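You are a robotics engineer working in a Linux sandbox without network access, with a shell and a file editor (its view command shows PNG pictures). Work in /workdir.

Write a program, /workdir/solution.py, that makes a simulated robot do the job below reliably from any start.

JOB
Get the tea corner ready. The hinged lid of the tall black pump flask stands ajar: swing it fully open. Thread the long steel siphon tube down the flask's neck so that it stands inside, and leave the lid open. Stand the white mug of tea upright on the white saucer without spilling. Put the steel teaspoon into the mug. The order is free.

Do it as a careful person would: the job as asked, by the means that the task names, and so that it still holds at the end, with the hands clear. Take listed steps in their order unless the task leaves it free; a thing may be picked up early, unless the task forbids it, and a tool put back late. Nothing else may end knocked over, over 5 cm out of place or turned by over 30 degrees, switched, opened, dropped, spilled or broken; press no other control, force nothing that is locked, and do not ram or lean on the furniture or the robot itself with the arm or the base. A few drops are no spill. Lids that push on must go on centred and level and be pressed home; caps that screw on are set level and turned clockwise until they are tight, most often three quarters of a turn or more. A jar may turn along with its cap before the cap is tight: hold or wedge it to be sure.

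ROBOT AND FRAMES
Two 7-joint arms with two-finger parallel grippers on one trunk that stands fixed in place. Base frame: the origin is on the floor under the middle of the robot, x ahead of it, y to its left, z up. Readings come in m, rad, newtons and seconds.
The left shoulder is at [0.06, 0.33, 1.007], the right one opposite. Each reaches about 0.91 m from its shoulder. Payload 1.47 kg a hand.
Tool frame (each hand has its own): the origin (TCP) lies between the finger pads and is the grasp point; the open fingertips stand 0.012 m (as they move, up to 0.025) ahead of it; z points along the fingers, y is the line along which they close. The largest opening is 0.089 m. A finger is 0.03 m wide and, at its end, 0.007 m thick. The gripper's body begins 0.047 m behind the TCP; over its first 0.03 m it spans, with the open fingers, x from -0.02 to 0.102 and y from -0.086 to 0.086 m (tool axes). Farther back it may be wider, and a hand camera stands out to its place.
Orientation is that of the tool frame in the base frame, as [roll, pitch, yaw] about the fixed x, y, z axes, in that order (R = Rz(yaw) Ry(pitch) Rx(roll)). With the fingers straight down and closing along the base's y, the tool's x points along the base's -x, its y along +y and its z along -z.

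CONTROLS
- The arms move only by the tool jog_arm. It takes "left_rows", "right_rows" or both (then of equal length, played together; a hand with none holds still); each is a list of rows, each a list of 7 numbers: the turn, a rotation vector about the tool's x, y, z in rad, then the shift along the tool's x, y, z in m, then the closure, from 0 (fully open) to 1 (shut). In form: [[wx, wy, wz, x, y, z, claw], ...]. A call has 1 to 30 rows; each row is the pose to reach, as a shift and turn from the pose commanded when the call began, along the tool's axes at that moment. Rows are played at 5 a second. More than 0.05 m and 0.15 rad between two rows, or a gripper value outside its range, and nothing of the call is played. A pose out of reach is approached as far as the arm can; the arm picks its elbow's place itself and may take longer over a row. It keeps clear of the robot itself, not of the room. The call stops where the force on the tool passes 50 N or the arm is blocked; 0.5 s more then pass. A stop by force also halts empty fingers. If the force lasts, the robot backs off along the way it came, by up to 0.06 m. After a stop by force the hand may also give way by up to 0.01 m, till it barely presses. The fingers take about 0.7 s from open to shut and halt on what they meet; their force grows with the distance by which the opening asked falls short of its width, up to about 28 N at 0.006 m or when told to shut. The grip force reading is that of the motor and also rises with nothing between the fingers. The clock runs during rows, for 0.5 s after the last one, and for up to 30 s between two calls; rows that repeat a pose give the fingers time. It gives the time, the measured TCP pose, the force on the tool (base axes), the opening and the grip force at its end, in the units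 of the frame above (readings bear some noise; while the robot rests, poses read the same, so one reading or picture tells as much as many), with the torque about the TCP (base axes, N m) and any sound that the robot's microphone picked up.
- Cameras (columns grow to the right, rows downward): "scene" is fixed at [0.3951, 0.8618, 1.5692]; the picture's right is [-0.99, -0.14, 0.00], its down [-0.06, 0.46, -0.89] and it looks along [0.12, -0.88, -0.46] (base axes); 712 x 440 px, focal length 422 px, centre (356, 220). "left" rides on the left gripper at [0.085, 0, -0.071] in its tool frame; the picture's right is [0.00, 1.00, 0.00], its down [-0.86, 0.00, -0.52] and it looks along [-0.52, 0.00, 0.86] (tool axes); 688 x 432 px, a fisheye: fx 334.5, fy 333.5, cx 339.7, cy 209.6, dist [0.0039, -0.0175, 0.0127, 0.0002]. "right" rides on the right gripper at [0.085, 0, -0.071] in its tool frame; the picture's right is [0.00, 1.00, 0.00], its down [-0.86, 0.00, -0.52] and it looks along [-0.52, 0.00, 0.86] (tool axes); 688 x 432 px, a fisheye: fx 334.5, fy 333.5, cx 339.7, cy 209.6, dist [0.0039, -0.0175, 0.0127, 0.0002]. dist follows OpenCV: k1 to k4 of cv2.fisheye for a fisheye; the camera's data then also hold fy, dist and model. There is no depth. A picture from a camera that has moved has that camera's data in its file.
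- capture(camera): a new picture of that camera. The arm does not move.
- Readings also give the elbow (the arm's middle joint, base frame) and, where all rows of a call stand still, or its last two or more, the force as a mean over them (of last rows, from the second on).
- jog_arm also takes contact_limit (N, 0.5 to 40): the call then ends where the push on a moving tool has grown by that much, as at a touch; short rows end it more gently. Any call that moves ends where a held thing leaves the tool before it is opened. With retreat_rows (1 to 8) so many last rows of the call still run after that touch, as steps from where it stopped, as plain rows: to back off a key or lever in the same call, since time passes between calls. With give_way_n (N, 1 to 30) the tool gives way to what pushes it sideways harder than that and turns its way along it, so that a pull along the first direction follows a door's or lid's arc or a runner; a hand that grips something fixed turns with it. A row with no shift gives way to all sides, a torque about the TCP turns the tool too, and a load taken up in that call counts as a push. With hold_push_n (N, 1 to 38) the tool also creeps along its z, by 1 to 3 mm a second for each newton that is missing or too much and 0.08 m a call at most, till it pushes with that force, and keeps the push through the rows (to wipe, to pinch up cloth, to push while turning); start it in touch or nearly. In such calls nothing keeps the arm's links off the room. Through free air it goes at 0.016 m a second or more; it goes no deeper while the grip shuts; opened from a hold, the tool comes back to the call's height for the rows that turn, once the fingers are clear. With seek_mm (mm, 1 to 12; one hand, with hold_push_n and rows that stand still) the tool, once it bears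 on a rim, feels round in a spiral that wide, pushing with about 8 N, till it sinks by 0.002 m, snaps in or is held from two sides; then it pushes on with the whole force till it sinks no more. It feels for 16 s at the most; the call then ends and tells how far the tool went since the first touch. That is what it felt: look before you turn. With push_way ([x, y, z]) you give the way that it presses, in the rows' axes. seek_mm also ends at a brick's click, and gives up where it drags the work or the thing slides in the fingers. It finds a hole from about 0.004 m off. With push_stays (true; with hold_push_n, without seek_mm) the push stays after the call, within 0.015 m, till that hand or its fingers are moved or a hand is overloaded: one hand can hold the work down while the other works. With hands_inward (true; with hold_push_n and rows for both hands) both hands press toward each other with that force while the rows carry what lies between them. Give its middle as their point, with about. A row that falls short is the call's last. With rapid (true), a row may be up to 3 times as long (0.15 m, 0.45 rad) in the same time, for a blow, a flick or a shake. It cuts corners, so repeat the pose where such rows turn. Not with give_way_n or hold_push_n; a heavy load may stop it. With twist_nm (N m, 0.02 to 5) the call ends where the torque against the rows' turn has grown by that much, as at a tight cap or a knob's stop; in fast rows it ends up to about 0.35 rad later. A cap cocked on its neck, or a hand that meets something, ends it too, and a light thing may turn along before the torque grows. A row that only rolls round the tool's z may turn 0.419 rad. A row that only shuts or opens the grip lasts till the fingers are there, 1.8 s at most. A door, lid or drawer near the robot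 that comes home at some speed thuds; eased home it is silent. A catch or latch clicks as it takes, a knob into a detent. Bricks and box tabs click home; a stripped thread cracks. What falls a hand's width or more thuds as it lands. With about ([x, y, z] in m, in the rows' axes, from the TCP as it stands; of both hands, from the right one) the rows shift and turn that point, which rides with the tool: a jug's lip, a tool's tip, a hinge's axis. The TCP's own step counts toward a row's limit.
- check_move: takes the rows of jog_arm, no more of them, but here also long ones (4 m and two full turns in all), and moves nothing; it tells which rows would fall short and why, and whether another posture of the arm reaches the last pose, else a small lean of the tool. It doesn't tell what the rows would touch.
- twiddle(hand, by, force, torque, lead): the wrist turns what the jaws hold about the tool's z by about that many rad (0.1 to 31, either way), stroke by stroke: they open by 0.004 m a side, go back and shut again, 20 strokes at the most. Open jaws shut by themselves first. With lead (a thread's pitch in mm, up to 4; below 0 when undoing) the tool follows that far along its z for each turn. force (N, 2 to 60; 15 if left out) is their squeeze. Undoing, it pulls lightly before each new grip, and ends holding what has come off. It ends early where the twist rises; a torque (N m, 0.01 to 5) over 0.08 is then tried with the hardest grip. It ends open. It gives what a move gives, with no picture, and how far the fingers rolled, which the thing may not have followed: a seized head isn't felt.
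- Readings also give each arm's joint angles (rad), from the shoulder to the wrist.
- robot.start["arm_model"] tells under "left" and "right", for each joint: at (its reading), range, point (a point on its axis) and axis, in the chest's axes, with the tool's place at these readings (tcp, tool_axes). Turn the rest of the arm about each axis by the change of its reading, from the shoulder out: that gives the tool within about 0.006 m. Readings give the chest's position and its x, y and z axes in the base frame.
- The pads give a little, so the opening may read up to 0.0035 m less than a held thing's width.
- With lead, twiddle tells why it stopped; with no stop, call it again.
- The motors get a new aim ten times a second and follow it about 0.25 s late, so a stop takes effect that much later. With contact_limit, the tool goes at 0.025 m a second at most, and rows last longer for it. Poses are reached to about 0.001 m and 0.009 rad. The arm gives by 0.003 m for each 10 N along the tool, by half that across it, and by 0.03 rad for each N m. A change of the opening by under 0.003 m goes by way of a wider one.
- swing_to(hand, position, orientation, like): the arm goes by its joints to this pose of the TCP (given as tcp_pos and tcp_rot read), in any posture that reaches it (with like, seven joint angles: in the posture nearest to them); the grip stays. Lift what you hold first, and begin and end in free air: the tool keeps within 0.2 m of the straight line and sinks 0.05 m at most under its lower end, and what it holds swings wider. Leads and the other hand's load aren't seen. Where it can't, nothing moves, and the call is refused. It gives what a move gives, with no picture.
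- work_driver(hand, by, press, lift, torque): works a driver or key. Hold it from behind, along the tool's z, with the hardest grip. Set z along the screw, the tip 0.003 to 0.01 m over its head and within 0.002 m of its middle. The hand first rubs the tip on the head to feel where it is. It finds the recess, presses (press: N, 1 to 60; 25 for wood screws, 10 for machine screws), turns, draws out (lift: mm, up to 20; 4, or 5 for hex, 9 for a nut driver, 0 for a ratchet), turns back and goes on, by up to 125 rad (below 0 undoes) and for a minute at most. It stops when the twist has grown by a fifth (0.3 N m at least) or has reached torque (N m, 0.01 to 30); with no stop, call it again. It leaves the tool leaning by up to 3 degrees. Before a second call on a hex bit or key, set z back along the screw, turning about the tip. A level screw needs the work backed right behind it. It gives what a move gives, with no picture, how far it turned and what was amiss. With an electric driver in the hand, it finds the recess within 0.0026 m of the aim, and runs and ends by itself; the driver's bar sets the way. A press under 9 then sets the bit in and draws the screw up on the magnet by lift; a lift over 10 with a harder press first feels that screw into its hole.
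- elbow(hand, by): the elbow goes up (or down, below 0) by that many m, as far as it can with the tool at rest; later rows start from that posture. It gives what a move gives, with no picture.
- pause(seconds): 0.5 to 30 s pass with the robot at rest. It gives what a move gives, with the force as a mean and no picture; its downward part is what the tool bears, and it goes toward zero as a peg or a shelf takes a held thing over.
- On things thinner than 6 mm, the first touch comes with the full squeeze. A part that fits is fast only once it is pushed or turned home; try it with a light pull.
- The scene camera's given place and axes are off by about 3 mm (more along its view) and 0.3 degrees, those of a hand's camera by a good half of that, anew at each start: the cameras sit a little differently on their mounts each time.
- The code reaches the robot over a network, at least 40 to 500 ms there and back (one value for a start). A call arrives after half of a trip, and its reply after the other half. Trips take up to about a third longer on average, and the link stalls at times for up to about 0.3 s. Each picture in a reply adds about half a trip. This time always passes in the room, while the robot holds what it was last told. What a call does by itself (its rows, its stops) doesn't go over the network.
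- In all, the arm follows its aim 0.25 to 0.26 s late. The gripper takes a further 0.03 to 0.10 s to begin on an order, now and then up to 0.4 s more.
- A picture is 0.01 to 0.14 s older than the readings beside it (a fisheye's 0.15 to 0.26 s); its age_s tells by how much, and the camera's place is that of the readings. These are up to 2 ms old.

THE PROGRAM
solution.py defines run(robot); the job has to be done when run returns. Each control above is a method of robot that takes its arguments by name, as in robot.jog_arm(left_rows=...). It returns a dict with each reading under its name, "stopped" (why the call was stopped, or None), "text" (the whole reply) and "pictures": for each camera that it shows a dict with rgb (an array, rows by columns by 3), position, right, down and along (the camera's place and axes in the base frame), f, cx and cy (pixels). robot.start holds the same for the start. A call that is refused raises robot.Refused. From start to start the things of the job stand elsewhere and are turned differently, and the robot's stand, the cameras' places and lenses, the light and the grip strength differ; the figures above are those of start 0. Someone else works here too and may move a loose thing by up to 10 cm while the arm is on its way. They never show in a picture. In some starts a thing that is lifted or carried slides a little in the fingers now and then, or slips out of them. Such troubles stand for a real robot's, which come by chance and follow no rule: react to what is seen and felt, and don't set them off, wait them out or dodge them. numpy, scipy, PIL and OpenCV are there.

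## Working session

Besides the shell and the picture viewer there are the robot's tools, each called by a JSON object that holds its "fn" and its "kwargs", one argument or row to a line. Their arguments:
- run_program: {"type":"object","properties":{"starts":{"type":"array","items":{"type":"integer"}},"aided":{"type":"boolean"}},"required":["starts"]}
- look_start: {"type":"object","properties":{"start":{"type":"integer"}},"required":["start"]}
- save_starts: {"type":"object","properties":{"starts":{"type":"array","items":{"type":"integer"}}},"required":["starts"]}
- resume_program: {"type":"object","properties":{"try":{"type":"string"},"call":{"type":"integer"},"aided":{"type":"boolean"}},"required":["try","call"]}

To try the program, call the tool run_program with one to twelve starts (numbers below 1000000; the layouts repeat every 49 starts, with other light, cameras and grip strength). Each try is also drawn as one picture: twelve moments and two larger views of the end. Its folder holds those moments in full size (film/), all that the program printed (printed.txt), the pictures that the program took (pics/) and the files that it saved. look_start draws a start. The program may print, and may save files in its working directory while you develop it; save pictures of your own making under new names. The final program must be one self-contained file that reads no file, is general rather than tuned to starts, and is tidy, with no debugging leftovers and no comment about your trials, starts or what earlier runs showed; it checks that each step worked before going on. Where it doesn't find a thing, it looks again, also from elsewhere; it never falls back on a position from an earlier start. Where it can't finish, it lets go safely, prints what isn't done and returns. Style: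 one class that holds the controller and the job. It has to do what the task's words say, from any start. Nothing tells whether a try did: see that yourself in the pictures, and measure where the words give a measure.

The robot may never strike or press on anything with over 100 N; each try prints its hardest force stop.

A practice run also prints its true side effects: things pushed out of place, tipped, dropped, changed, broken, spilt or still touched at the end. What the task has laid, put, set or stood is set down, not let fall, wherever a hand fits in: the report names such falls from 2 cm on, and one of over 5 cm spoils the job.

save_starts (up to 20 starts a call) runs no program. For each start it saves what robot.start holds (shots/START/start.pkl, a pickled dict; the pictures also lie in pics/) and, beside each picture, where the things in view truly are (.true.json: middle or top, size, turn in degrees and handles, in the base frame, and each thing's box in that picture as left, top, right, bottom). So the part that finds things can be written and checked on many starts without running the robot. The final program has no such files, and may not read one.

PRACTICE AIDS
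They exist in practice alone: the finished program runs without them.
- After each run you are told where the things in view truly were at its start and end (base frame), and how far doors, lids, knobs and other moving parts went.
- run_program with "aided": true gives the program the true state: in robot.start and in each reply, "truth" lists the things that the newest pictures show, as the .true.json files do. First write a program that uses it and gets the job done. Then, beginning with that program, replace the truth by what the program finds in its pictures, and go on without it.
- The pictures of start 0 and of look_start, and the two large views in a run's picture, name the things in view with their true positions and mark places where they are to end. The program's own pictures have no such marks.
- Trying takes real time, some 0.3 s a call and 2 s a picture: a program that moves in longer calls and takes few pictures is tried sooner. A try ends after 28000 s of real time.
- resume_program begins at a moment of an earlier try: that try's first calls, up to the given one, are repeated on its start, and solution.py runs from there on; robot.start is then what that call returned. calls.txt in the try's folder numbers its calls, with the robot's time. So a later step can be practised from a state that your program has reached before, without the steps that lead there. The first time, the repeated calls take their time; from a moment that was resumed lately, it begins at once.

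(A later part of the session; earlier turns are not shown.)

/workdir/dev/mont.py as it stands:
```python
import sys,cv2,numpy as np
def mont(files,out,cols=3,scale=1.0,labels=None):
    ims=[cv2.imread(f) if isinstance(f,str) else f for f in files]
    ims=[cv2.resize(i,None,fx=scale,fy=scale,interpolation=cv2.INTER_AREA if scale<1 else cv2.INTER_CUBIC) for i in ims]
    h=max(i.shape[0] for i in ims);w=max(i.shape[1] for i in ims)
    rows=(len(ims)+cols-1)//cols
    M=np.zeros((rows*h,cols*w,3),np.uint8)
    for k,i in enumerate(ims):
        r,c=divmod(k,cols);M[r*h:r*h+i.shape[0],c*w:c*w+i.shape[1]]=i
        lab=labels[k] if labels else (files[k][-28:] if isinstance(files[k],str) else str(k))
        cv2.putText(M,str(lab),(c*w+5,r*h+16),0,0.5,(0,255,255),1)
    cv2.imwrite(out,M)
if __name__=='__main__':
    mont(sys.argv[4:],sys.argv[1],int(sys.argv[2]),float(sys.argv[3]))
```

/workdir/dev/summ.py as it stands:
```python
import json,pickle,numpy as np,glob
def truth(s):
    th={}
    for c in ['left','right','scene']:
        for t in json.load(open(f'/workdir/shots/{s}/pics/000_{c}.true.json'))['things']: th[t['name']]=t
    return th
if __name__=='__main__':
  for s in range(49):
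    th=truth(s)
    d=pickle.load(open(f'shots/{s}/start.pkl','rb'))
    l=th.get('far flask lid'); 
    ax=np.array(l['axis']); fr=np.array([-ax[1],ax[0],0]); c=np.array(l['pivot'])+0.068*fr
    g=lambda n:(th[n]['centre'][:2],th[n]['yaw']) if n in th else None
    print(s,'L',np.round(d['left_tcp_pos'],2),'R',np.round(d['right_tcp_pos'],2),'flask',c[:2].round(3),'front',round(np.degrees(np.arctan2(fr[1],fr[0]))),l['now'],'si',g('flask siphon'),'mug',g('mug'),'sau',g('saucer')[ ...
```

View /workdir/view/m.png

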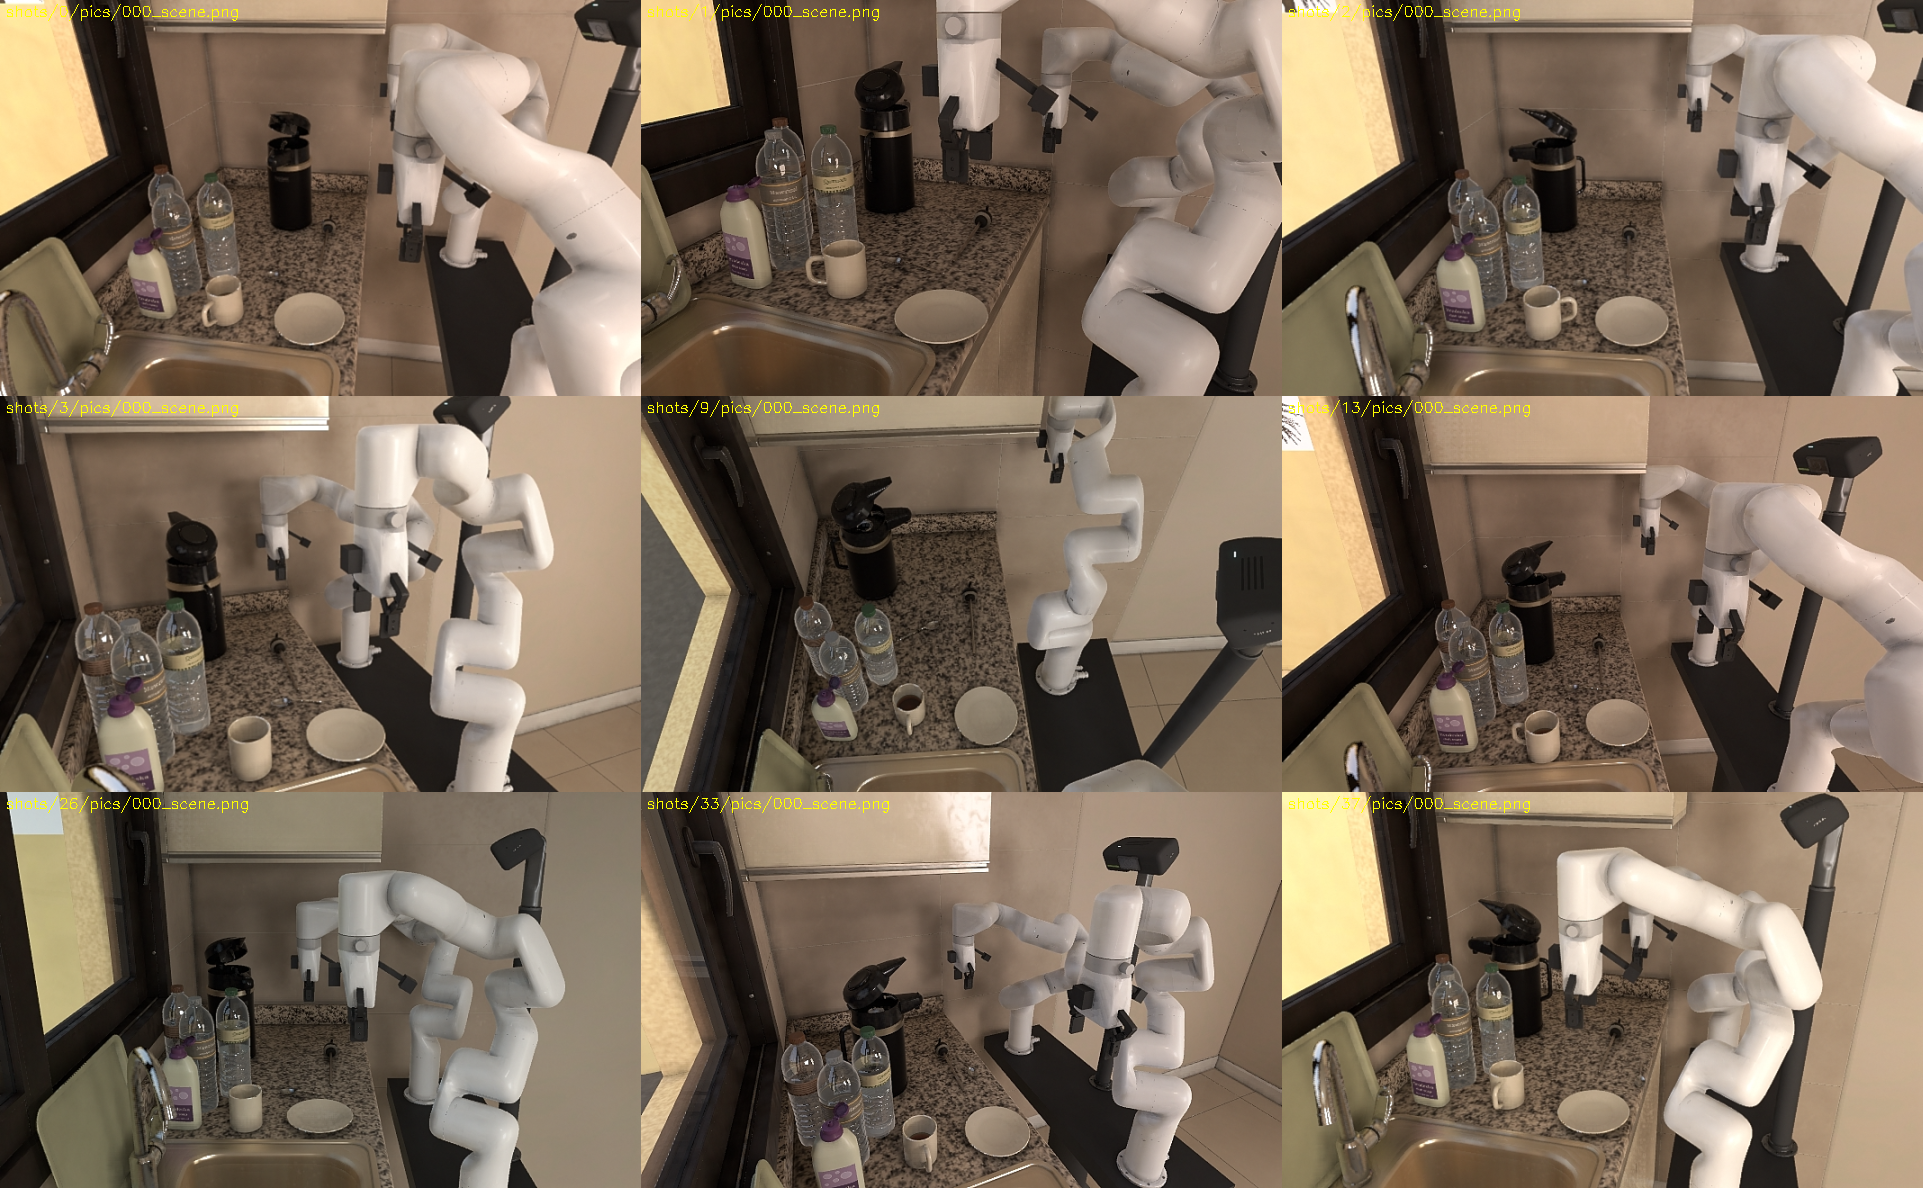

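```bash
cd /workdir; python3 dev/mont.py view/m.png 3 0.9 shots/{0,3,9,26}/pics/000_{right,left}.png shots/37/pics/000_right.png
```

```text
(no output)
```

View /workdir/view/m.png

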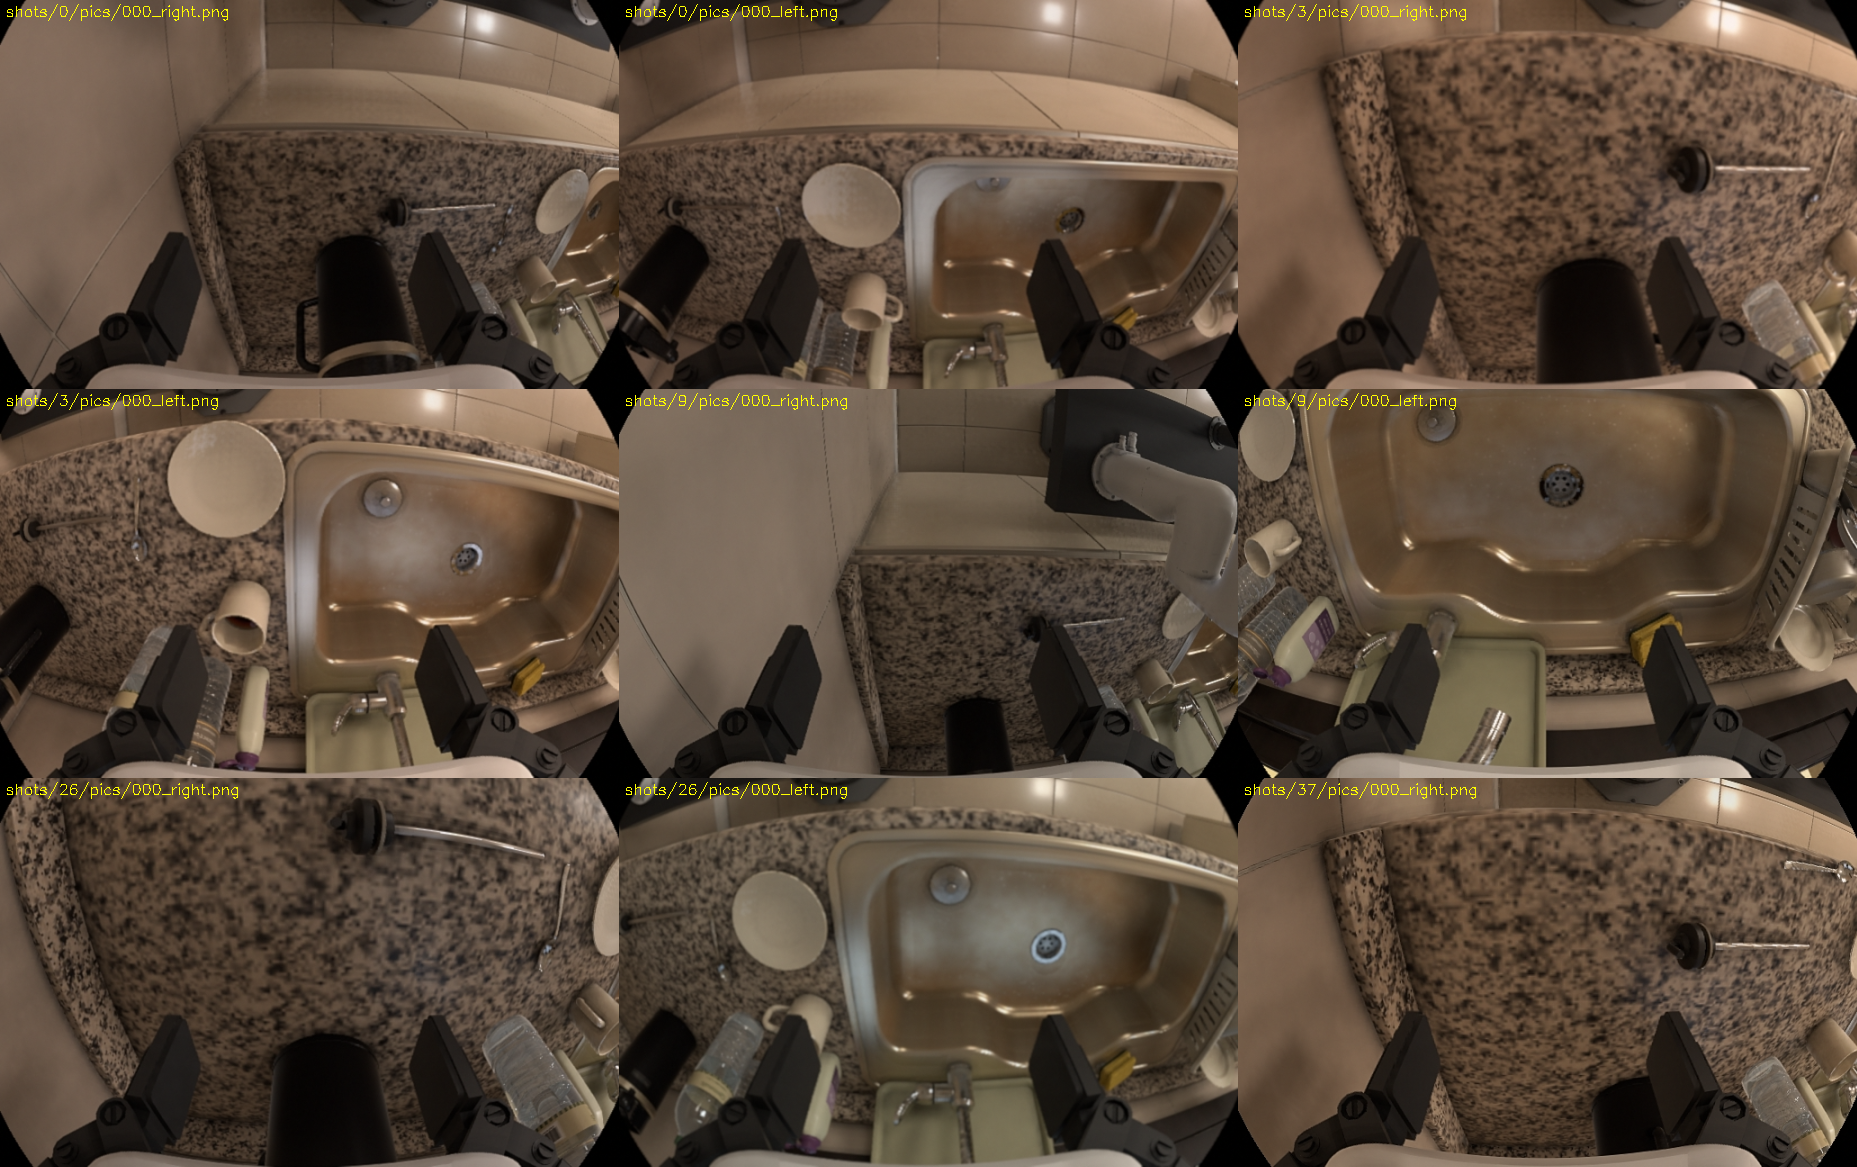

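```bash
cd /workdir; cat > dev/geo.py <<'E'
import numpy as np,pickle,json,cv2
from summ import truth
def load(s): return pickle.load(open(f'/workdir/shots/{s}/start.pkl','rb'))
def offset(s):
    "room = base + offset"
    c=truth(s)['flask siphon']['centre']; return np.array([0.518-c[0],-0.097-c[1],0])
def axes(p): return np.array([p['right'],p['down'],p['along']],float)
def project(p,X):
    X=np.asarray(X,float); Q=(X-np.asarray(p['position']))@axes(p).T
    if p.get('model')=='fisheye':
        r=np.hypot(Q[...,0],Q[...,1])+1e-12; th=np.arctan2(r,Q[...,2]); k=p['dist']; t2=th*th
        d=th*(1+t2*(k[0]+t2*(k[1]+t2*(k[2]+t2*k[3]))))
        return np.stack([p['cx']+p['f']*d*Q[...,0]/r,p['cy']+p['fy']*d*Q[...,1]/r],-1)
    return np.stack([p['cx']+p['f']*Q[...,0]/Q[...,2],p['cy']+p['f']*Q[...,1]/Q[...,2]],-1)
def ray(p,uv):
    uv=np.asarray(uv,float); x=(uv[...,0]-p['cx'])/p['f']; y=(uv[...,1]-p['cy'])/p.get('fy',p['f'])
    if p.get('model')=='fisheye':
        d=np.hypot(x,y)+1e-12; th=d.copy(); k=p['dist']
        for _ in range(8):
            t2=th*th; th=d/(1+t2*(k[0]+t2*(k[1]+t2*(k[2]+t2*k[3]))))
        Q=np.stack([np.sin(th)*x/d,np.sin(th)*y/d,np.cos(th)],-1)
    else:
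        Q=np.stack([x,y,np.ones_like(x)],-1); Q/=np.linalg.norm(Q,axis=-1,keepdims=True)
    return Q@axes(p)
def tri(obs):
    A=np.zeros((3,3));b=np.zeros(3)
    for o,d in obs:
        M=np.eye(3)-np.outer(d,d);A+=M;b+=M@o
    X=np.linalg.solve(A,b)
    return X,[float(np.linalg.norm(np.cross(X-o,d))) for o,d in obs]
def onz(p,uv,z):
    d=ray(p,uv);o=np.asarray(p['position']);return o+d*((z-o[2])/d[...,2])[...,None]
E
cd dev; python3 -c "
from geo import *
# picked from the montage (scale .9)
def ob(s,u,v,c='scene'):
    p=load(s)['pictures'][c]; return (p['position']+offset(s),ray(p,[u/.9,v/.9]))
print('cab front-bottom robot side',tri([ob(0,385,33),ob(2,1691-1282,30),ob(3,328,428-396),ob(13,1645-1282,471-396),ob(26,381,862-792),ob(33,988-641,871-792),ob(37,1672-1282,828-792)]))
print('cab front-bottom window side',tri([ob(0,147,32),ob(2,1452-1282,31),ob(3,45,432-396),ob(13,1432-1282,474-396),ob(26,165,863-792),ob(33,746-641,880-792),ob(37,1443-1282,826-792),ob(9,757-641,446-396)]))
print('green cap',tri([ob(0,211,174),ob(1,829-641,125),ob(2,1519-1282,177),ob(3,176,600-396),ob(9,868-641,606-396),ob(13,1502-1282,603-396),ob(26,231,990-792),ob(33,868-641,1028-792)]))
print('brown cap',tri([ob(0,161,166),ob(1,780-641,118),ob(2,1462-1282,171),ob(3,93,604-396),ob(9,806-641,600-396),ob(13,1448-1282,601-396),ob(26,177,986-792),ob(33,796-641,1028-792)]))
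print('splash end top',tri([ob(0,365,170),ob(1,1051-641,170),ob(2,1662-1282,181),ob(3,288,590-396),ob(9,996-641,513-396),ob(13,1621-1282,596-396),ob(33,943-641,996-792)]))
for s in range(49):
    for n,t in truth(s).items():
        if n not in('far flask lid','flask siphon','mug','saucer','teaspoon','pump flask','far flask pump','flask'):
            print(n,(np.array(t.get('centre',t.get('top')))+offset(s)).round(3),t.get('size'))
" | sort | uniq
```

```text
bottle cap [0.776 0.064 1.187] [0.032, 0.032, 0.014]
bottle cap [0.853 0.138 1.187] [0.032, 0.032, 0.014]
bottle cap [0.923 0.033 1.187] [0.032, 0.032, 0.014]
brown cap (array([0.9205999 , 0.02899225, 1.19822252]), [0.004702601073333834, 0.0021587034398226723, 0.001640864090661855, 0.004257596571290687, 0.002665529240451978, 0.0026194757799673355, 0.009654905631994367, 0.011313215457189416])
cab front-bottom robot side (array([ 0.37930799, -0.14590689,  1.50264115]), [0.0026974056162828697, 0.007525356963961161, 0.002989497839759583, 0.006108298795807703, 0.009683332542336007, 0.006444773789033339, 0.002494849496327674])
cab front-bottom window side (array([ 0.96949059, -0.13063051,  1.50069488]), [0.015594294982330155, 0.007358288839105861, 0.0027911665103460626, 0.008227677357097033, 0.007326863571491042, 0.004049964340831003, 0.008453315760150326, 0.007399431922682574])
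green cap (array([0.77387925, 0.05992034, 1.19679921]), [0.0040615230493801936, 0.00261749476917613, 0.0030943293028154652, 0.005941379862815434, 0.004541937185698396, 0.006369384453944178, 0.009453649284231758, 0.002916367285880072])
soap bottle flip cap [0.855 0.204 1.106] None
splash end top (array([ 0.40294091, -0.47867367,  0.98315387]), [0.017452525300261826, 0.008298346032961946, 0.007475543321124546, 0.011883956796771391, 0.004720924216742446, 0.007567731983130155, 0.011634940751196036])
sponge [0.899 0.88  0.935] None
tap lever [0.884 0.417 0.974] None
tap spout [0.851 0.546 1.162] None
tray [0.952 0.507 1.042] [0.356, 0.283, 0.015]
water bottle [0.776 0.064 1.045] [0.085, 0.085, 0.291]
water bottle [0.923 0.033 1.045] [0.085, 0.085, 0.291]
```

```bash
cd /workdir
cat > dev/ctl.py <<'E'
import numpy as np, pickle, os
from scipy.spatial.transform import Rotation as Ro
def Rof(rpy): return Ro.from_euler('xyz',rpy).as_matrix()
def rpy(R): return Ro.from_matrix(R).as_euler('xyz')
def tool(heading,pitch,roll=0):
    "heading of z (deg), pitch down from level, roll 0: camera above / on the robot's side... "
    h,p=np.radians([heading,pitch]); z=np.array([np.cos(h)*np.cos(p),np.sin(h)*np.cos(p),-np.sin(p)])
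    x=np.array([np.cos(h)*np.sin(p),np.sin(h)*np.sin(p),np.cos(p)]); y=np.cross(z,x)
    return np.stack([x,y,z],1)@Ro.from_euler('z',roll,degrees=True).as_matrix()
class C:
    def __init__(s,robot):
        s.r=robot; s.last=robot.start; s.claw={'left':0,'right':0}; s.log=[]; s.pics=[]
    def pose(s,h): return np.array(s.last[h+'_tcp_pos']),Rof(s.last[h+'_tcp_rot'])
    def note(s,r,tag=''):
        s.last=r; s.log.append({k:v for k,v in r.items() if k!='pictures'}); return r
    def show(s,h,tag=''):
        r=s.last; print(tag,h,'t',r['time_s'],'pos',r[h+'_tcp_pos'],'rot',r[h+'_tcp_rot'],'q',r[h+'_joint angles'],'elb',r[h+'_elbow'],'F',r[h+'_ft_force'],'M',r[h+'_moment'],'open',r[h+'_opening'],r[h+'_grip_force'],'stop',r['stopped'])
    def move(s,h,p,R=None,claw=None,step=0.03,turn=0.12,**kw):
        if claw is not None: s.claw[h]=claw
        while True:
            p0,R0=s.pose(h); R1=R0 if R is None else R
            d=R0.T@(np.array(p)-p0); w=Ro.from_matrix(R0.T@R1).as_rotvec()
            n=max(1,int(np.ceil(max(np.linalg.norm(d)/step,np.linalg.norm(w)/turn))))
            rows=[list(w*k/n)+list(d*k/n)+[s.claw[h]] for k in range(1,min(n,30)+1)]
            r=s.note(s.r.jog_arm(**{h+'_rows':[[float(v) for v in x] for x in rows]},**kw))
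            if n<=30 or r['stopped']: break
        s.show(h,'move'); return r
    def cap(s,c):
        r=s.r.capture(camera=c); p=r['pictures'][c]; p['truth']=r.get('truth'); p['name']=c; p['read']={k:v for k,v in s.last.items() if k!='pictures'}; s.pics.append(p); return p
    def save(s,name):
        pickle.dump({'log':s.log,'pics':s.pics},open(name,'wb'))
E
cat > solution.py <<'E'
import sys,os,time
print(os.getcwd(),os.listdir('.'),os.path.exists('/workdir/dev'))
sys.path.insert(0,'/workdir/dev')
from ctl import *
def run(robot):
    c=C(robot); t=time.time()
    print(robot.start.get('truth'))
    r=c.move('right',[0.33,-0.25,1.2]); print(r['text']); print(r.keys(),r['pictures'].keys(),time.time()-t)
    c.move('right',[0.45,-0.17,1.05]); c.cap('right'); print(time.time()-t)
    c.move('right',[0.52,-0.17,0.98]); c.cap('right')
    c.move('right',[0.52,-0.05,1.0]); c.cap('right')
    c.move('right',[0.58,0.05,0.99]); c.cap('right')
    c.move('right',[0.40,-0.1,1.1]); c.cap('right')
    c.move('right',[0.40,-0.24,1.2],tool(0,90,180))
    r=robot.check_move(right_rows=[[0,-1.57,0,0,0,0,0]]); print(r['text'],r.keys())
    r=robot.check_move(right_rows=[[0,0,3.1,0,0,0,0]]); print(r['text'])
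    c.move('right',[0.46,-0.24,1.25],tool(0,45,180)); c.cap('right')
    c.move('right',[0.50,-0.24,1.25],tool(0,10,180)); c.cap('right')
    c.cap('scene')
    c.move('left',[0.6,0.23,1.12]); c.cap('left')
    c.move('left',[0.5,0.23,1.05]); c.cap('left')
    c.save('exp1.pkl'); print(time.time()-t)
E
```

```text
(no output)
```

{"fn": "run_program", "kwargs": {
  "starts": [0],
  "aided": true
}}

```text
start 0: the program ran to its end; ended at 22 s after 23 calls; force stops 0; side effects: none; picture: runs/004_start0/film.png
truly, at the start (base frame, m): far flask lid middle [0.651, -0.247, 1.243], turned to 34.3 degrees (shut 0.0, open 95.0); flask siphon middle [0.518, -0.097, 0.915], turned 148.0 degrees; mug middle [0.716, 0.236, 0.945], turned 72.0 degrees; saucer middle [0.512, 0.213, 0.911], turned -72.0 degrees; teaspoon middle [0.59, 0.07, 0.907], turned 0.0 degrees; pump flask middle [0.654, -0.226, 1.046], turned 171.0 degrees
truly, at the end (base frame, m): far flask lid middle [0.651, -0.247, 1.243], turned to 34.3 degrees (shut 0.0, open 95.0); flask siphon middle [0.518, -0.097, 0.915], turned 148.0 degrees; flask top [0.652, -0.239, 0.949], turned 171.0 degrees; mug middle [0.716, 0.236, 0.945], turned 72.0 degrees; saucer middle [0.512, 0.213, 0.911], turned -72.0 degrees; teaspoon middle [0.59, 0.07, 0.907], turned 0.0 degrees; pump flask middle [0.654, -0.226, 1.046], turned 171.0 degrees; water bottle middle [0.776, 0.064, 1.045], turned -140.0 degrees; bottle cap middle [0.776, 0.064, 1.187], turned -140.0 degrees; soap bottle flip cap middle [0.855, 0.204, 1.106], turned to 152.0 degrees (shut 0.0, open 160.0); water bottle middle [0.853, 0.138, 1.045], turned -132.0 degrees; dish soap bottle middle [0.878, 0.23, 1.003],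 turned 174.0 degrees; bottle cap middle [0.853, 0.138, 1.187], turned -132.0 degrees; sink plug middle [0.55, 0.48, 0.744], turned -90.0 degrees; tap lever middle [0.884, 0.417, 0.974], turned to -0.0 degrees (shut 0.0, open 45.0)
truly, parts that move: far flask lid turns from 0 (shut) to 95 (open) degrees: 34.3 at the start, 34.3 to 34.3 on the way, 34.3 at the end; soap bottle flip cap turns from 0 (shut) to 160 (open) degrees: 152 at the start, 152 to 152 on the way, 152 at the end; far flask pump slides from 0 (shut) to 22 (open) mm: -0 at the start, -0 to -0 on the way, -0 at the end; tap lever turns from 0 (shut) to 45 (open) degrees: -0 at the start, -0 to -0 on the way, -0 at the end; tap spout turns from 0 (shut) to 115 (open) degrees: 0 at the start, 0 to 0 on the way, 0 at the end
 -0.1705, 1.0516] rot [-3.14, -0.004, 3.141] q [-1.218, -0.827, 1.114, 1.946, 0.721, 1.627, 2.913] elb [0.0351, -0.1258, 1.2243] F [-0.9, -0.1, 0.5] M [0.01, 0.0, -0.02] open 0.0889 0.0 stop None
6.643913269042969
move right t 4.9 pos [0.5203, -0.1681, 0.9791] rot [3.141, -0.004, -3.14] q [-1.499, -0.801, 1.443, 1.881, 0.799, 1.447, 2.899] elb [0.0978, -0.1201, 1.2154] F [-0.2, 1.0, -0.2] M [-0.03, -0.01, 0.01] open 0.0889 0.0 stop None
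move right t 6.5 pos [0.519, -0.0511, 1.0009] rot [-3.138, 0.002, 3.142] q [-1.538, -1.025, 1.41, 1.606, 1.011, 1.688, 3.061] elb [0.1031, -0.0839, 1.1671] F [-0.2, 0.8, 0.3] M [0.03, 0.01, 0.01] open 0.0889 0.1 stop None
move right t 7.8 pos [0.5429, -0.0118, 0.9966] rot [-3.14, 0.003, 3.138] q [-1.799, -1.466, 1.031, 1.389, 1.557, 2.115, 3.065] elb [0.171, -0.0598, 1.0659] F [0.3, -0.6, -1.4] M [0.03, 0.04, -0.01] open 0.0889 0.0 stop None
move right t 10.1 pos [0.4004, -0.1, 1.1014] rot [3.138, 0.004, 3.138] q [-1.571, -1.424, 0.733, 1.756, 1.178, 2.339, 2.737] elb [0.0959, -0.0453, 1.0881] F [0.3, 0.7, -0.2] M [-0.03, 0.0, -0.01] open 0.0889 0.0 stop None
move right t 12.1 pos [0.4009, -0.2404, 1.1998] rot [-3.136, -0.005, 3.142] q [-1.77, -1.101, 0.689, 1.567, 0.89, 2.332, 2.435] elb [0.1422, -0.098, 1.1754] F [0.9, 0.0, 0.2] M [-0.09, 0.01, 0.0] open 0.0889 0.1 stop None
every row is in reach dict_keys(['stopped', 'text', 'every row is in reach', 'truth', 'pictures'])
right hand would fall short: row 1 (row 1: the arm would meet the robot's body; short by 0.0 m and 2.182 rad; another posture of the arm reaches the last pose)
move right t 14.4 pos [0.4597, -0.2395, 1.2502] rot [3.136, 0.786, 3.138] q [-1.656, -1.438, 0.452, 2.058, 1.379, 1.852, 2.47] elb [0.1057, -0.0493, 1.0939] F [-0.3, 0.1, -0.1] M [0.04, 0.0, 0.02] open 0.0889 0.1 stop None
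move right t 16.4 pos [0.5005, -0.2403, 1.2502] rot [-3.119, 1.395, -3.112] q [-1.525, -1.831, 0.648, 2.498, 1.96, 1.304, 2.419] elb [0.076, -0.037, 0.9706] F [0.8, 0.8, 0.3] M [-0.02, 0.01, -0.03] open 0.0889 0.1 stop None
move left t 19.6 pos [0.5997, 0.2302, 1.1189] rot [-3.14, -0.004, -3.14] q [2.475, -0.733, -1.609, 1.18, -0.763, 1.834, -2.531] elb [0.2489, 0.4122, 1.2217] F [0.0, 0.0, 0.5] M [0.05, 0.01, 0.01] open 0.0889 0.0 stop None
move left t 21.4 pos [0.5004, 0.2306, 1.051] rot [3.142, 0.003, -3.14] q [1.913, -0.757, -1.223, 1.857, -0.705, 1.587, -2.353] elb [0.1704, 0.4869, 1.2318] F [-0.4, 0.2, -0.5] M [-0.04, 0.01, 0.0] open 0.0889 0.0 stop None
46.78899168968201
```

```bash
cd /workdir; ls runs/004_start0 runs/004_start0/pics; head -c 3500 runs/004_start0/printed.txt; cat runs/004_start0/calls.txt | cut -c1-200 | head -8; ls
```

```text
runs/004_start0:
calls.txt
exp1.pkl
film
film.png
pics
printed.txt
solution.py

runs/004_start0/pics:
000_left.json
000_left.png
000_right.json
000_right.png
000_scene.json
000_scene.png
003_right.json
003_right.png
005_right.json
005_right.png
008_right.json
008_right.png
010_right.json
010_right.png
012_right.json
012_right.png
018_right.json
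018_right.png
020_right.json
020_right.png
021_scene.json
021_scene.png
023_left.json
023_left.png
025_left.json
025_left.png
/workdir/runs/004_start0 ['.link', 'solution.py', 'printed.txt', 'pics'] True
[{'name': 'far flask lid', 'centre': [0.651, -0.247, 1.243], 'handles': [[0.662, -0.174, 1.281]], 'moves': 'turns', 'axis': [0.99, -0.15, 0.0], 'pivot': [0.642, -0.306, 1.179], 'now': 34.3, 'shut_open': [0.0, 95.0]}, {'name': 'flask siphon', 'centre': [0.518, -0.097, 0.915], 'size': [0.047, 0.047, 0.237], 'yaw': 148.0, 'tilt': 84, 'foot_top_z': [0.877, 0.954]}, {'name': 'mug', 'centre': [0.716, 0.236, 0.945], 'size': [0.116, 0.077, 0.089], 'yaw': 72.0, 'tilt': 0, 'foot_top_z': [0.9, 0.989], 'handles': [[0.732, 0.284, 0.951]]}, {'name': 'saucer', 'centre': [0.512, 0.213, 0.911], 'size': [0.162, 0.162, 0.021], 'yaw': -72.0, 'tilt': 0, 'foot_top_z': [0.9, 0.921]}, {'name': 'teaspoon', 'centre': [0.59, 0.07, 0.907], 'size': [0.14, 0.029, 0.014], 'yaw': 0.0, 'tilt': 0, 'foot_top_z': [0.9, 0.914], 'handles': [[0.571, 0.07, 0.907]]}, {'name': 'pump flask', 'centre': [0.654, -0.226, 1.046], 'size': [0.143, 0.244, 0.292], 'yaw': 171.0, 'tilt': 0, 'foot_top_z': [0.9, 1.192], 'handles': [[0.637, -0.337, 1.065]]}]
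move right t 1.2 pos [0.3303, -0.2501, 1.1981] rot [-3.14, 0.0, -3.142] q [-0.908, -0.787, 0.574, 1.829, 0.429, 1.976, 2.843] elb [-0.0267, -0.1756, 1.2455] F [-0.2, -0.5, 0.0] M [0.06, -0.03, 0.0] open 0.0889 0.0 stop None
time_s: 1.2
left_tcp_pos: [0.3272, 0.3301, 1.2297]
left_tcp_rot: [3.142, 0.0, -3.141]
left_ft_force: [-0.4, -0.4, 0.4]
left_moment: [0.0, -0.03, 0.02]
left_opening: 0.0889
left_grip_force: 0.1
left_joint angles: [1.52, -0.895, -0.569, 1.693, -0.541, 2.183, -2.335]
left_elbow: [0.0779, 0.5347, 1.2255]
right_tcp_pos: [0.3303, -0.2501, 1.1981]
right_tcp_rot: [-3.14, 0.0, -3.142]
right_ft_force: [-0.2, -0.5, 0.0]
right_moment: [0.06, -0.03, 0.0]
right_opening: 0.0889
right_grip_force: 0.0
right_joint angles: [-0.908, -0.787, 0.574, 1.829, 0.429, 1.976, 2.843]
right_elbow: [-0.0267, -0.1756, 1.2455]
right joints allow a turn about the tool's z of: [1.047, -6.283]
chest position: [-0.0001, -0.0002, 1.0068]
chest axes: [[1.0, 0.0, 0.0], [0.0, 1.0, 0.0002], [0.0, -0.0002, 1.0]]
dict_keys(['stopped', 'text', 'time_s', 'left_tcp_pos', 'left_tcp_rot', 'left_ft_force', 'left_moment', 'left_opening', 'left_grip_force', 'left_joint angles', 'left_elbow', 'right_tcp_pos', 'right_tcp_rot', 'right_ft_force', 'right_moment', 'right_opening', 'right_grip_force', 'right_joint angles', 'right_elbow', "right joints allow a turn about the tool's z of", 'chest position', 'chest axes', 'truth', 'pictures']) dict_keys([]) 1.8077709674835205
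move right t 3.3 pos [0.4504, -0.1705, 1.0516] rot [-3.14, -0.004, 3.141] q [-1.218, -0.827, 1.114, 1.946, 0.721, 1.627, 2.913] elb [0.0351, -0.1258, 1.2243] F [-0.9, -0.1, 0.5] M [0.01, 0.0, -0.02] open 0.0889 0.0 stop None
6.643913269042969
move right t 4.9 pos [0.5203, -0.1681, 0.9791] rot [3.141, -0.004, -3.14] q [-1.499, -0.801, 1.443, 1.881, 0.799, 1.447, 2.899] elb [0.0978, -0.1201, 1.2154] F [-0.2, 1.0, -0.2] M [-0.03, -0.01, 0.01] open 0.0889 0.0 stop None
move right t 6.5 pos [0.519, -0.0511, 1.0009] rot [-3.138, 0.002, 3.142] q [-1.538, -1.025, 1.41, 1.606, 1.011, 1.688, 3.061] elb [0.1031, -0.0839, 1.1671] F [-0.2, 0.8, 0.3] M [0.03, 0.01, 0.01] open 0.0889 0.1 stop None
move right t 7.8 pos [0.5429, -0.0118, 0.9966] rot [-3.14, 0.003, 3.138] q [-1.799, -1.466, 1.031, 1.389, 1.557, 2.115, 3.065] elb [0.171, -0.0598, 1.0659] F [0.3, -0.6, -1.4] M [0.03, 0.04, -0.01] open 0.0889 0.0 stop None
move right t 10.1 pos [0.40041 1.2 s jog_arm
2 3.3 s jog_arm
3 3.4 s capture
4 4.9 s jog_arm
5 5.0 s capture
6 6.5 s jog_arm
7 6.6 s capture
8 7.8 s jog_arm
dev
pics
runs
shots
solution.py
start0
view
```

```bash
cd /workdir; python3 dev/mont.py view/m.png 3 0.95 runs/004_start0/pics/0{03,05,08,10,18,20}_right.png runs/004_start0/pics/021_scene.png runs/004_start0/pics/02{3,5}_left.png
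```

```text
(no output)
```

View /workdir/view/m.png

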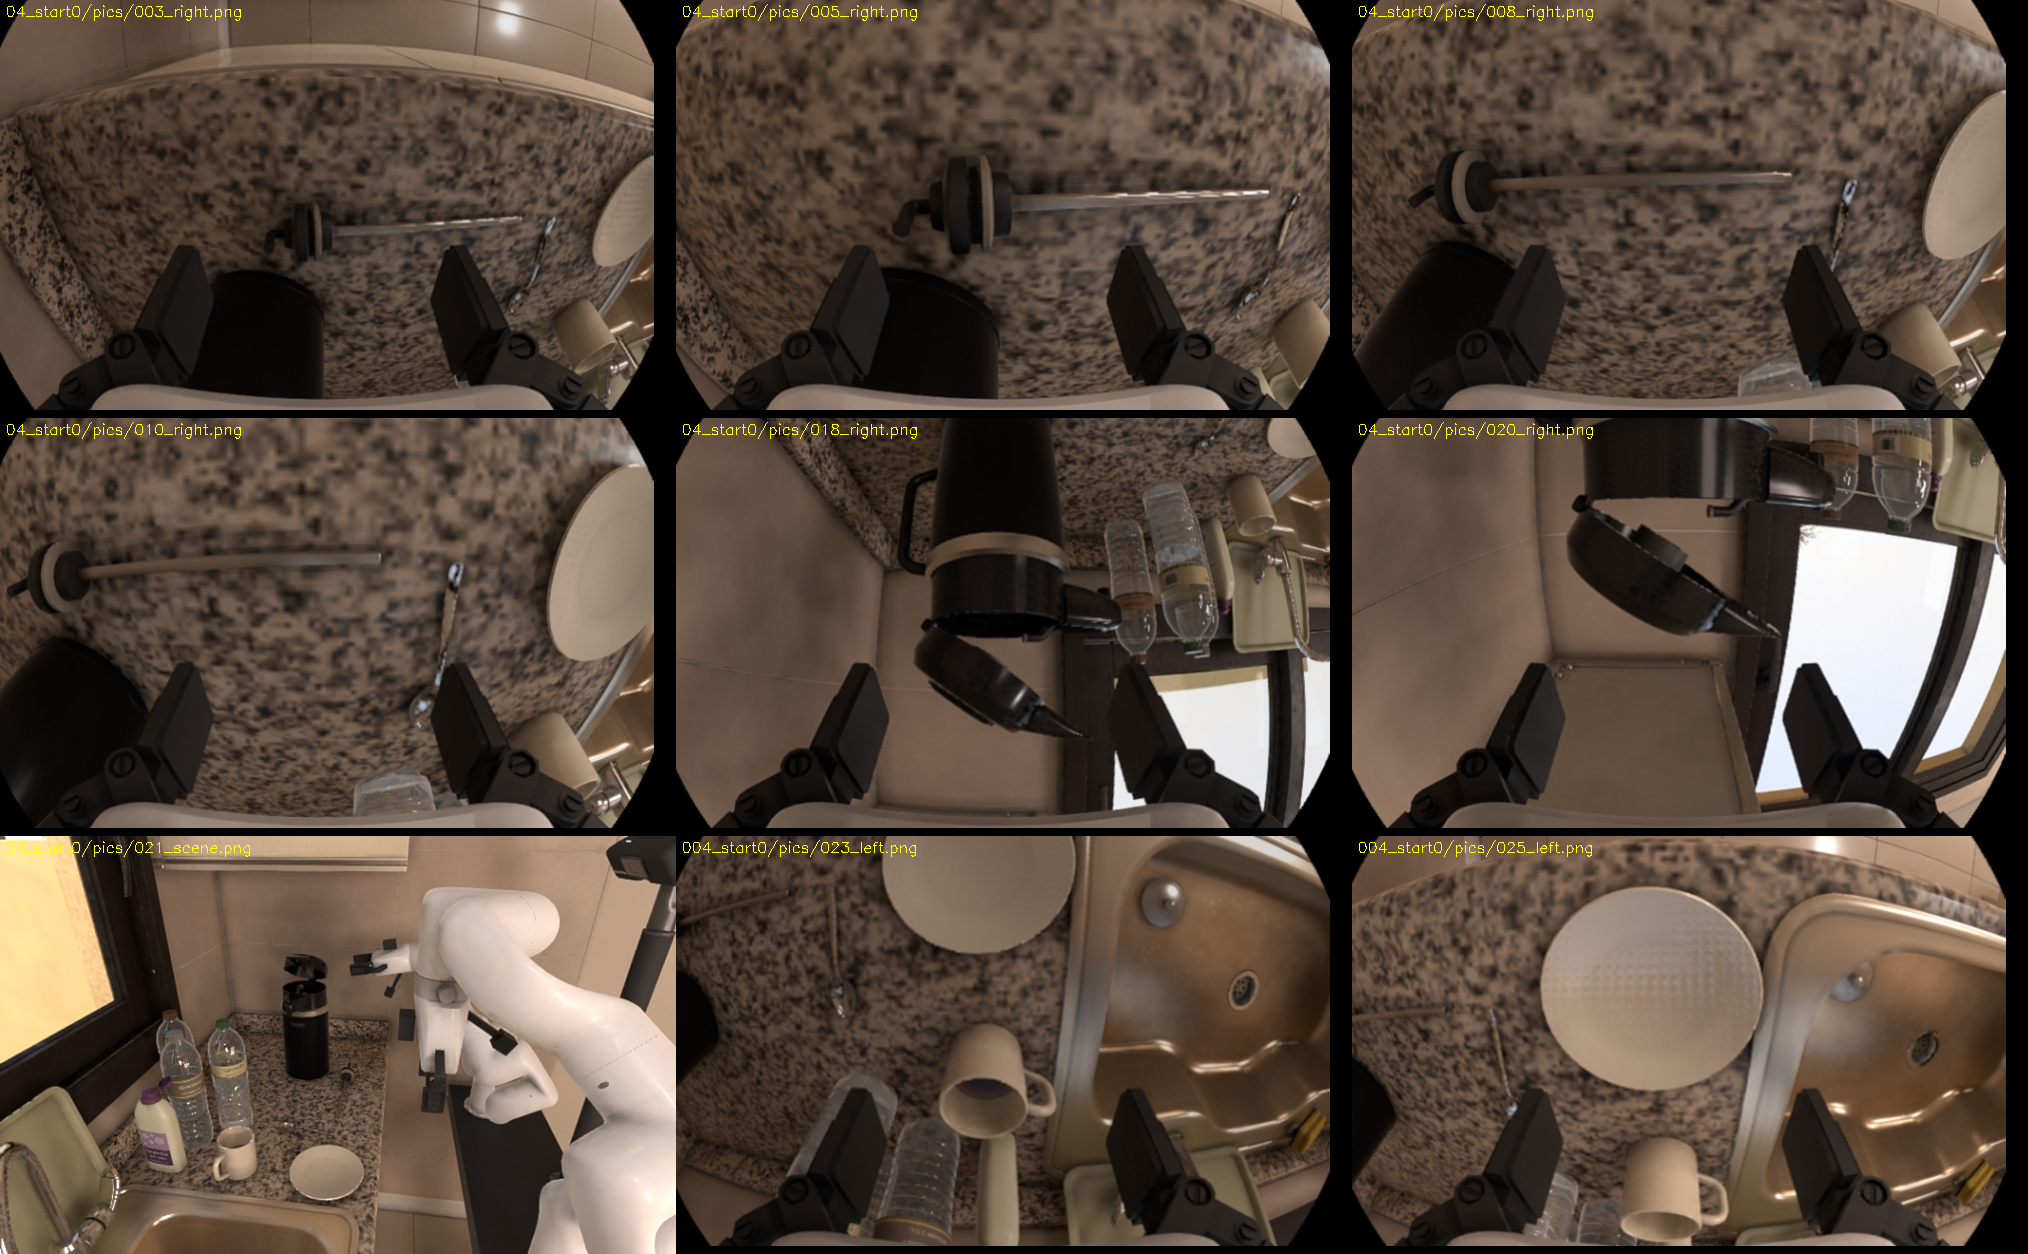

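```bash
cd /workdir/dev; cat >> geo.py <<'E'
def ortho(p,o,u,v,ur,vr,res):
    "picture resampled on the plane o+a*u+b*v; columns a rising, rows b falling"
    a=np.arange(ur[0],ur[1],res); b=np.arange(vr[1],vr[0],-res)
    A,B=np.meshgrid(a,b); X=np.array(o)+A[...,None]*np.array(u)+B[...,None]*np.array(v)
    uv=project(p,X).astype(np.float32)
    return cv2.remap(np.ascontiguousarray(p['rgb'][...,::-1]),uv[...,0],uv[...,1],cv2.INTER_CUBIC)
def grid(im,ur,vr,res,step=0.01,lab=2):
    im=im.copy(); o=im.copy()
    for k in range(int(np.ceil(ur[0]/step)),int(ur[1]/step)+1):
        x=int(round((k*step-ur[0])/res)); cv2.line(o,(x,0),(x,im.shape[0]),(0,255,0) if k%lab==0 else (0,128,0),1)
    for k in range(int(np.ceil(vr[0]/step)),int(vr[1]/step)+1):
        y=int(round((vr[1]-k*step)/res)); cv2.line(o,(0,y),(im.shape[1],y),(0,255,0) if k%lab==0 else (0,128,0),1)
    im=cv2.addWeighted(im,0.8,o,0.2,0)
    for k in range(int(np.ceil(ur[0]/step)),int(ur[1]/step)+1):
        if k%lab==0: cv2.putText(im,'%d'%round(k*step*1000),(int((k*step-ur[0])/res)+1,im.shape[0]-4),0,0.38,(0,255,255),1)
    for k in range(int(np.ceil(vr[0]/step)),int(vr[1]/step)+1):
        if k%lab==0: cv2.putText(im,'%d'%round(k*step*1000),(1,int((vr[1]-k*step)/res)-1),0,0.38,(0,255,255),1)
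    return im
def gam(im,g=0.55): return (255*(im/255.)**g).astype(np.uint8)
E
python3 -c "
from geo import *
from mont import mont
D=pickle.load(open('../runs/004_start0/exp1.pkl','rb'))
print([l['text'] for l in D['log']][4][:400])
P=D['pics']
t=np.radians(6); ax=np.array([0,np.cos(t),-np.sin(t)]); c=np.array([0.518,-0.097,0.915])
ur=(-0.16,0.13);vr=(-0.04,0.04)
p=P[1]; d=c-0.09*ax-p['position']; v=np.cross(ax,d); v/=np.linalg.norm(v)
a=grid(gam(ortho(p,c,ax,v,ur,vr,0.0002)),ur,vr,0.0002)
p=P[2]; b=grid(gam(ortho(p,c,ax,v,ur,vr,0.0002)),ur,vr,0.0002)
fr=np.array([0.15,0.99,0]);ur=(-0.13,0.14);vr=(1.1,1.32)
p=P[6]; e=grid(gam(ortho(p,[0.652,-0.239,0],fr,[0,0,1],ur,vr,0.0004),0.45),ur,vr,0.0004)
p=P[5]; f=grid(gam(ortho(p,[0.652,-0.239,0],fr,[0,0,1],ur,vr,0.0004),0.45),ur,vr,0.0004)
g=np.hstack([e,f]); g=np.pad(g,((0,0),(0,a.shape[1]-g.shape[1]),(0,0)))
cv2.imwrite('../view/m.png',np.vstack([a,b,g]))
"
```

```text
time_s: 7.8
left_tcp_pos: [0.3272, 0.3305, 1.2296]
left_tcp_rot: [3.142, 0.0, -3.14]
left_ft_force: [0.5, -0.3, 0.6]
left_moment: [-0.01, 0.0, -0.01]
left_opening: 0.0889
left_grip_force: 0.0
left_joint angles: [1.518, -0.895, -0.569, 1.693, -0.541, 2.183, -2.335]
left_elbow: [0.0779, 0.5347, 1.2255]
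right_tcp_pos: [0.5429, -0.0118, 0.9966]
right_tcp_rot: [-3.14, 0.003, 3.138]
right_ft_force: [0.3
```

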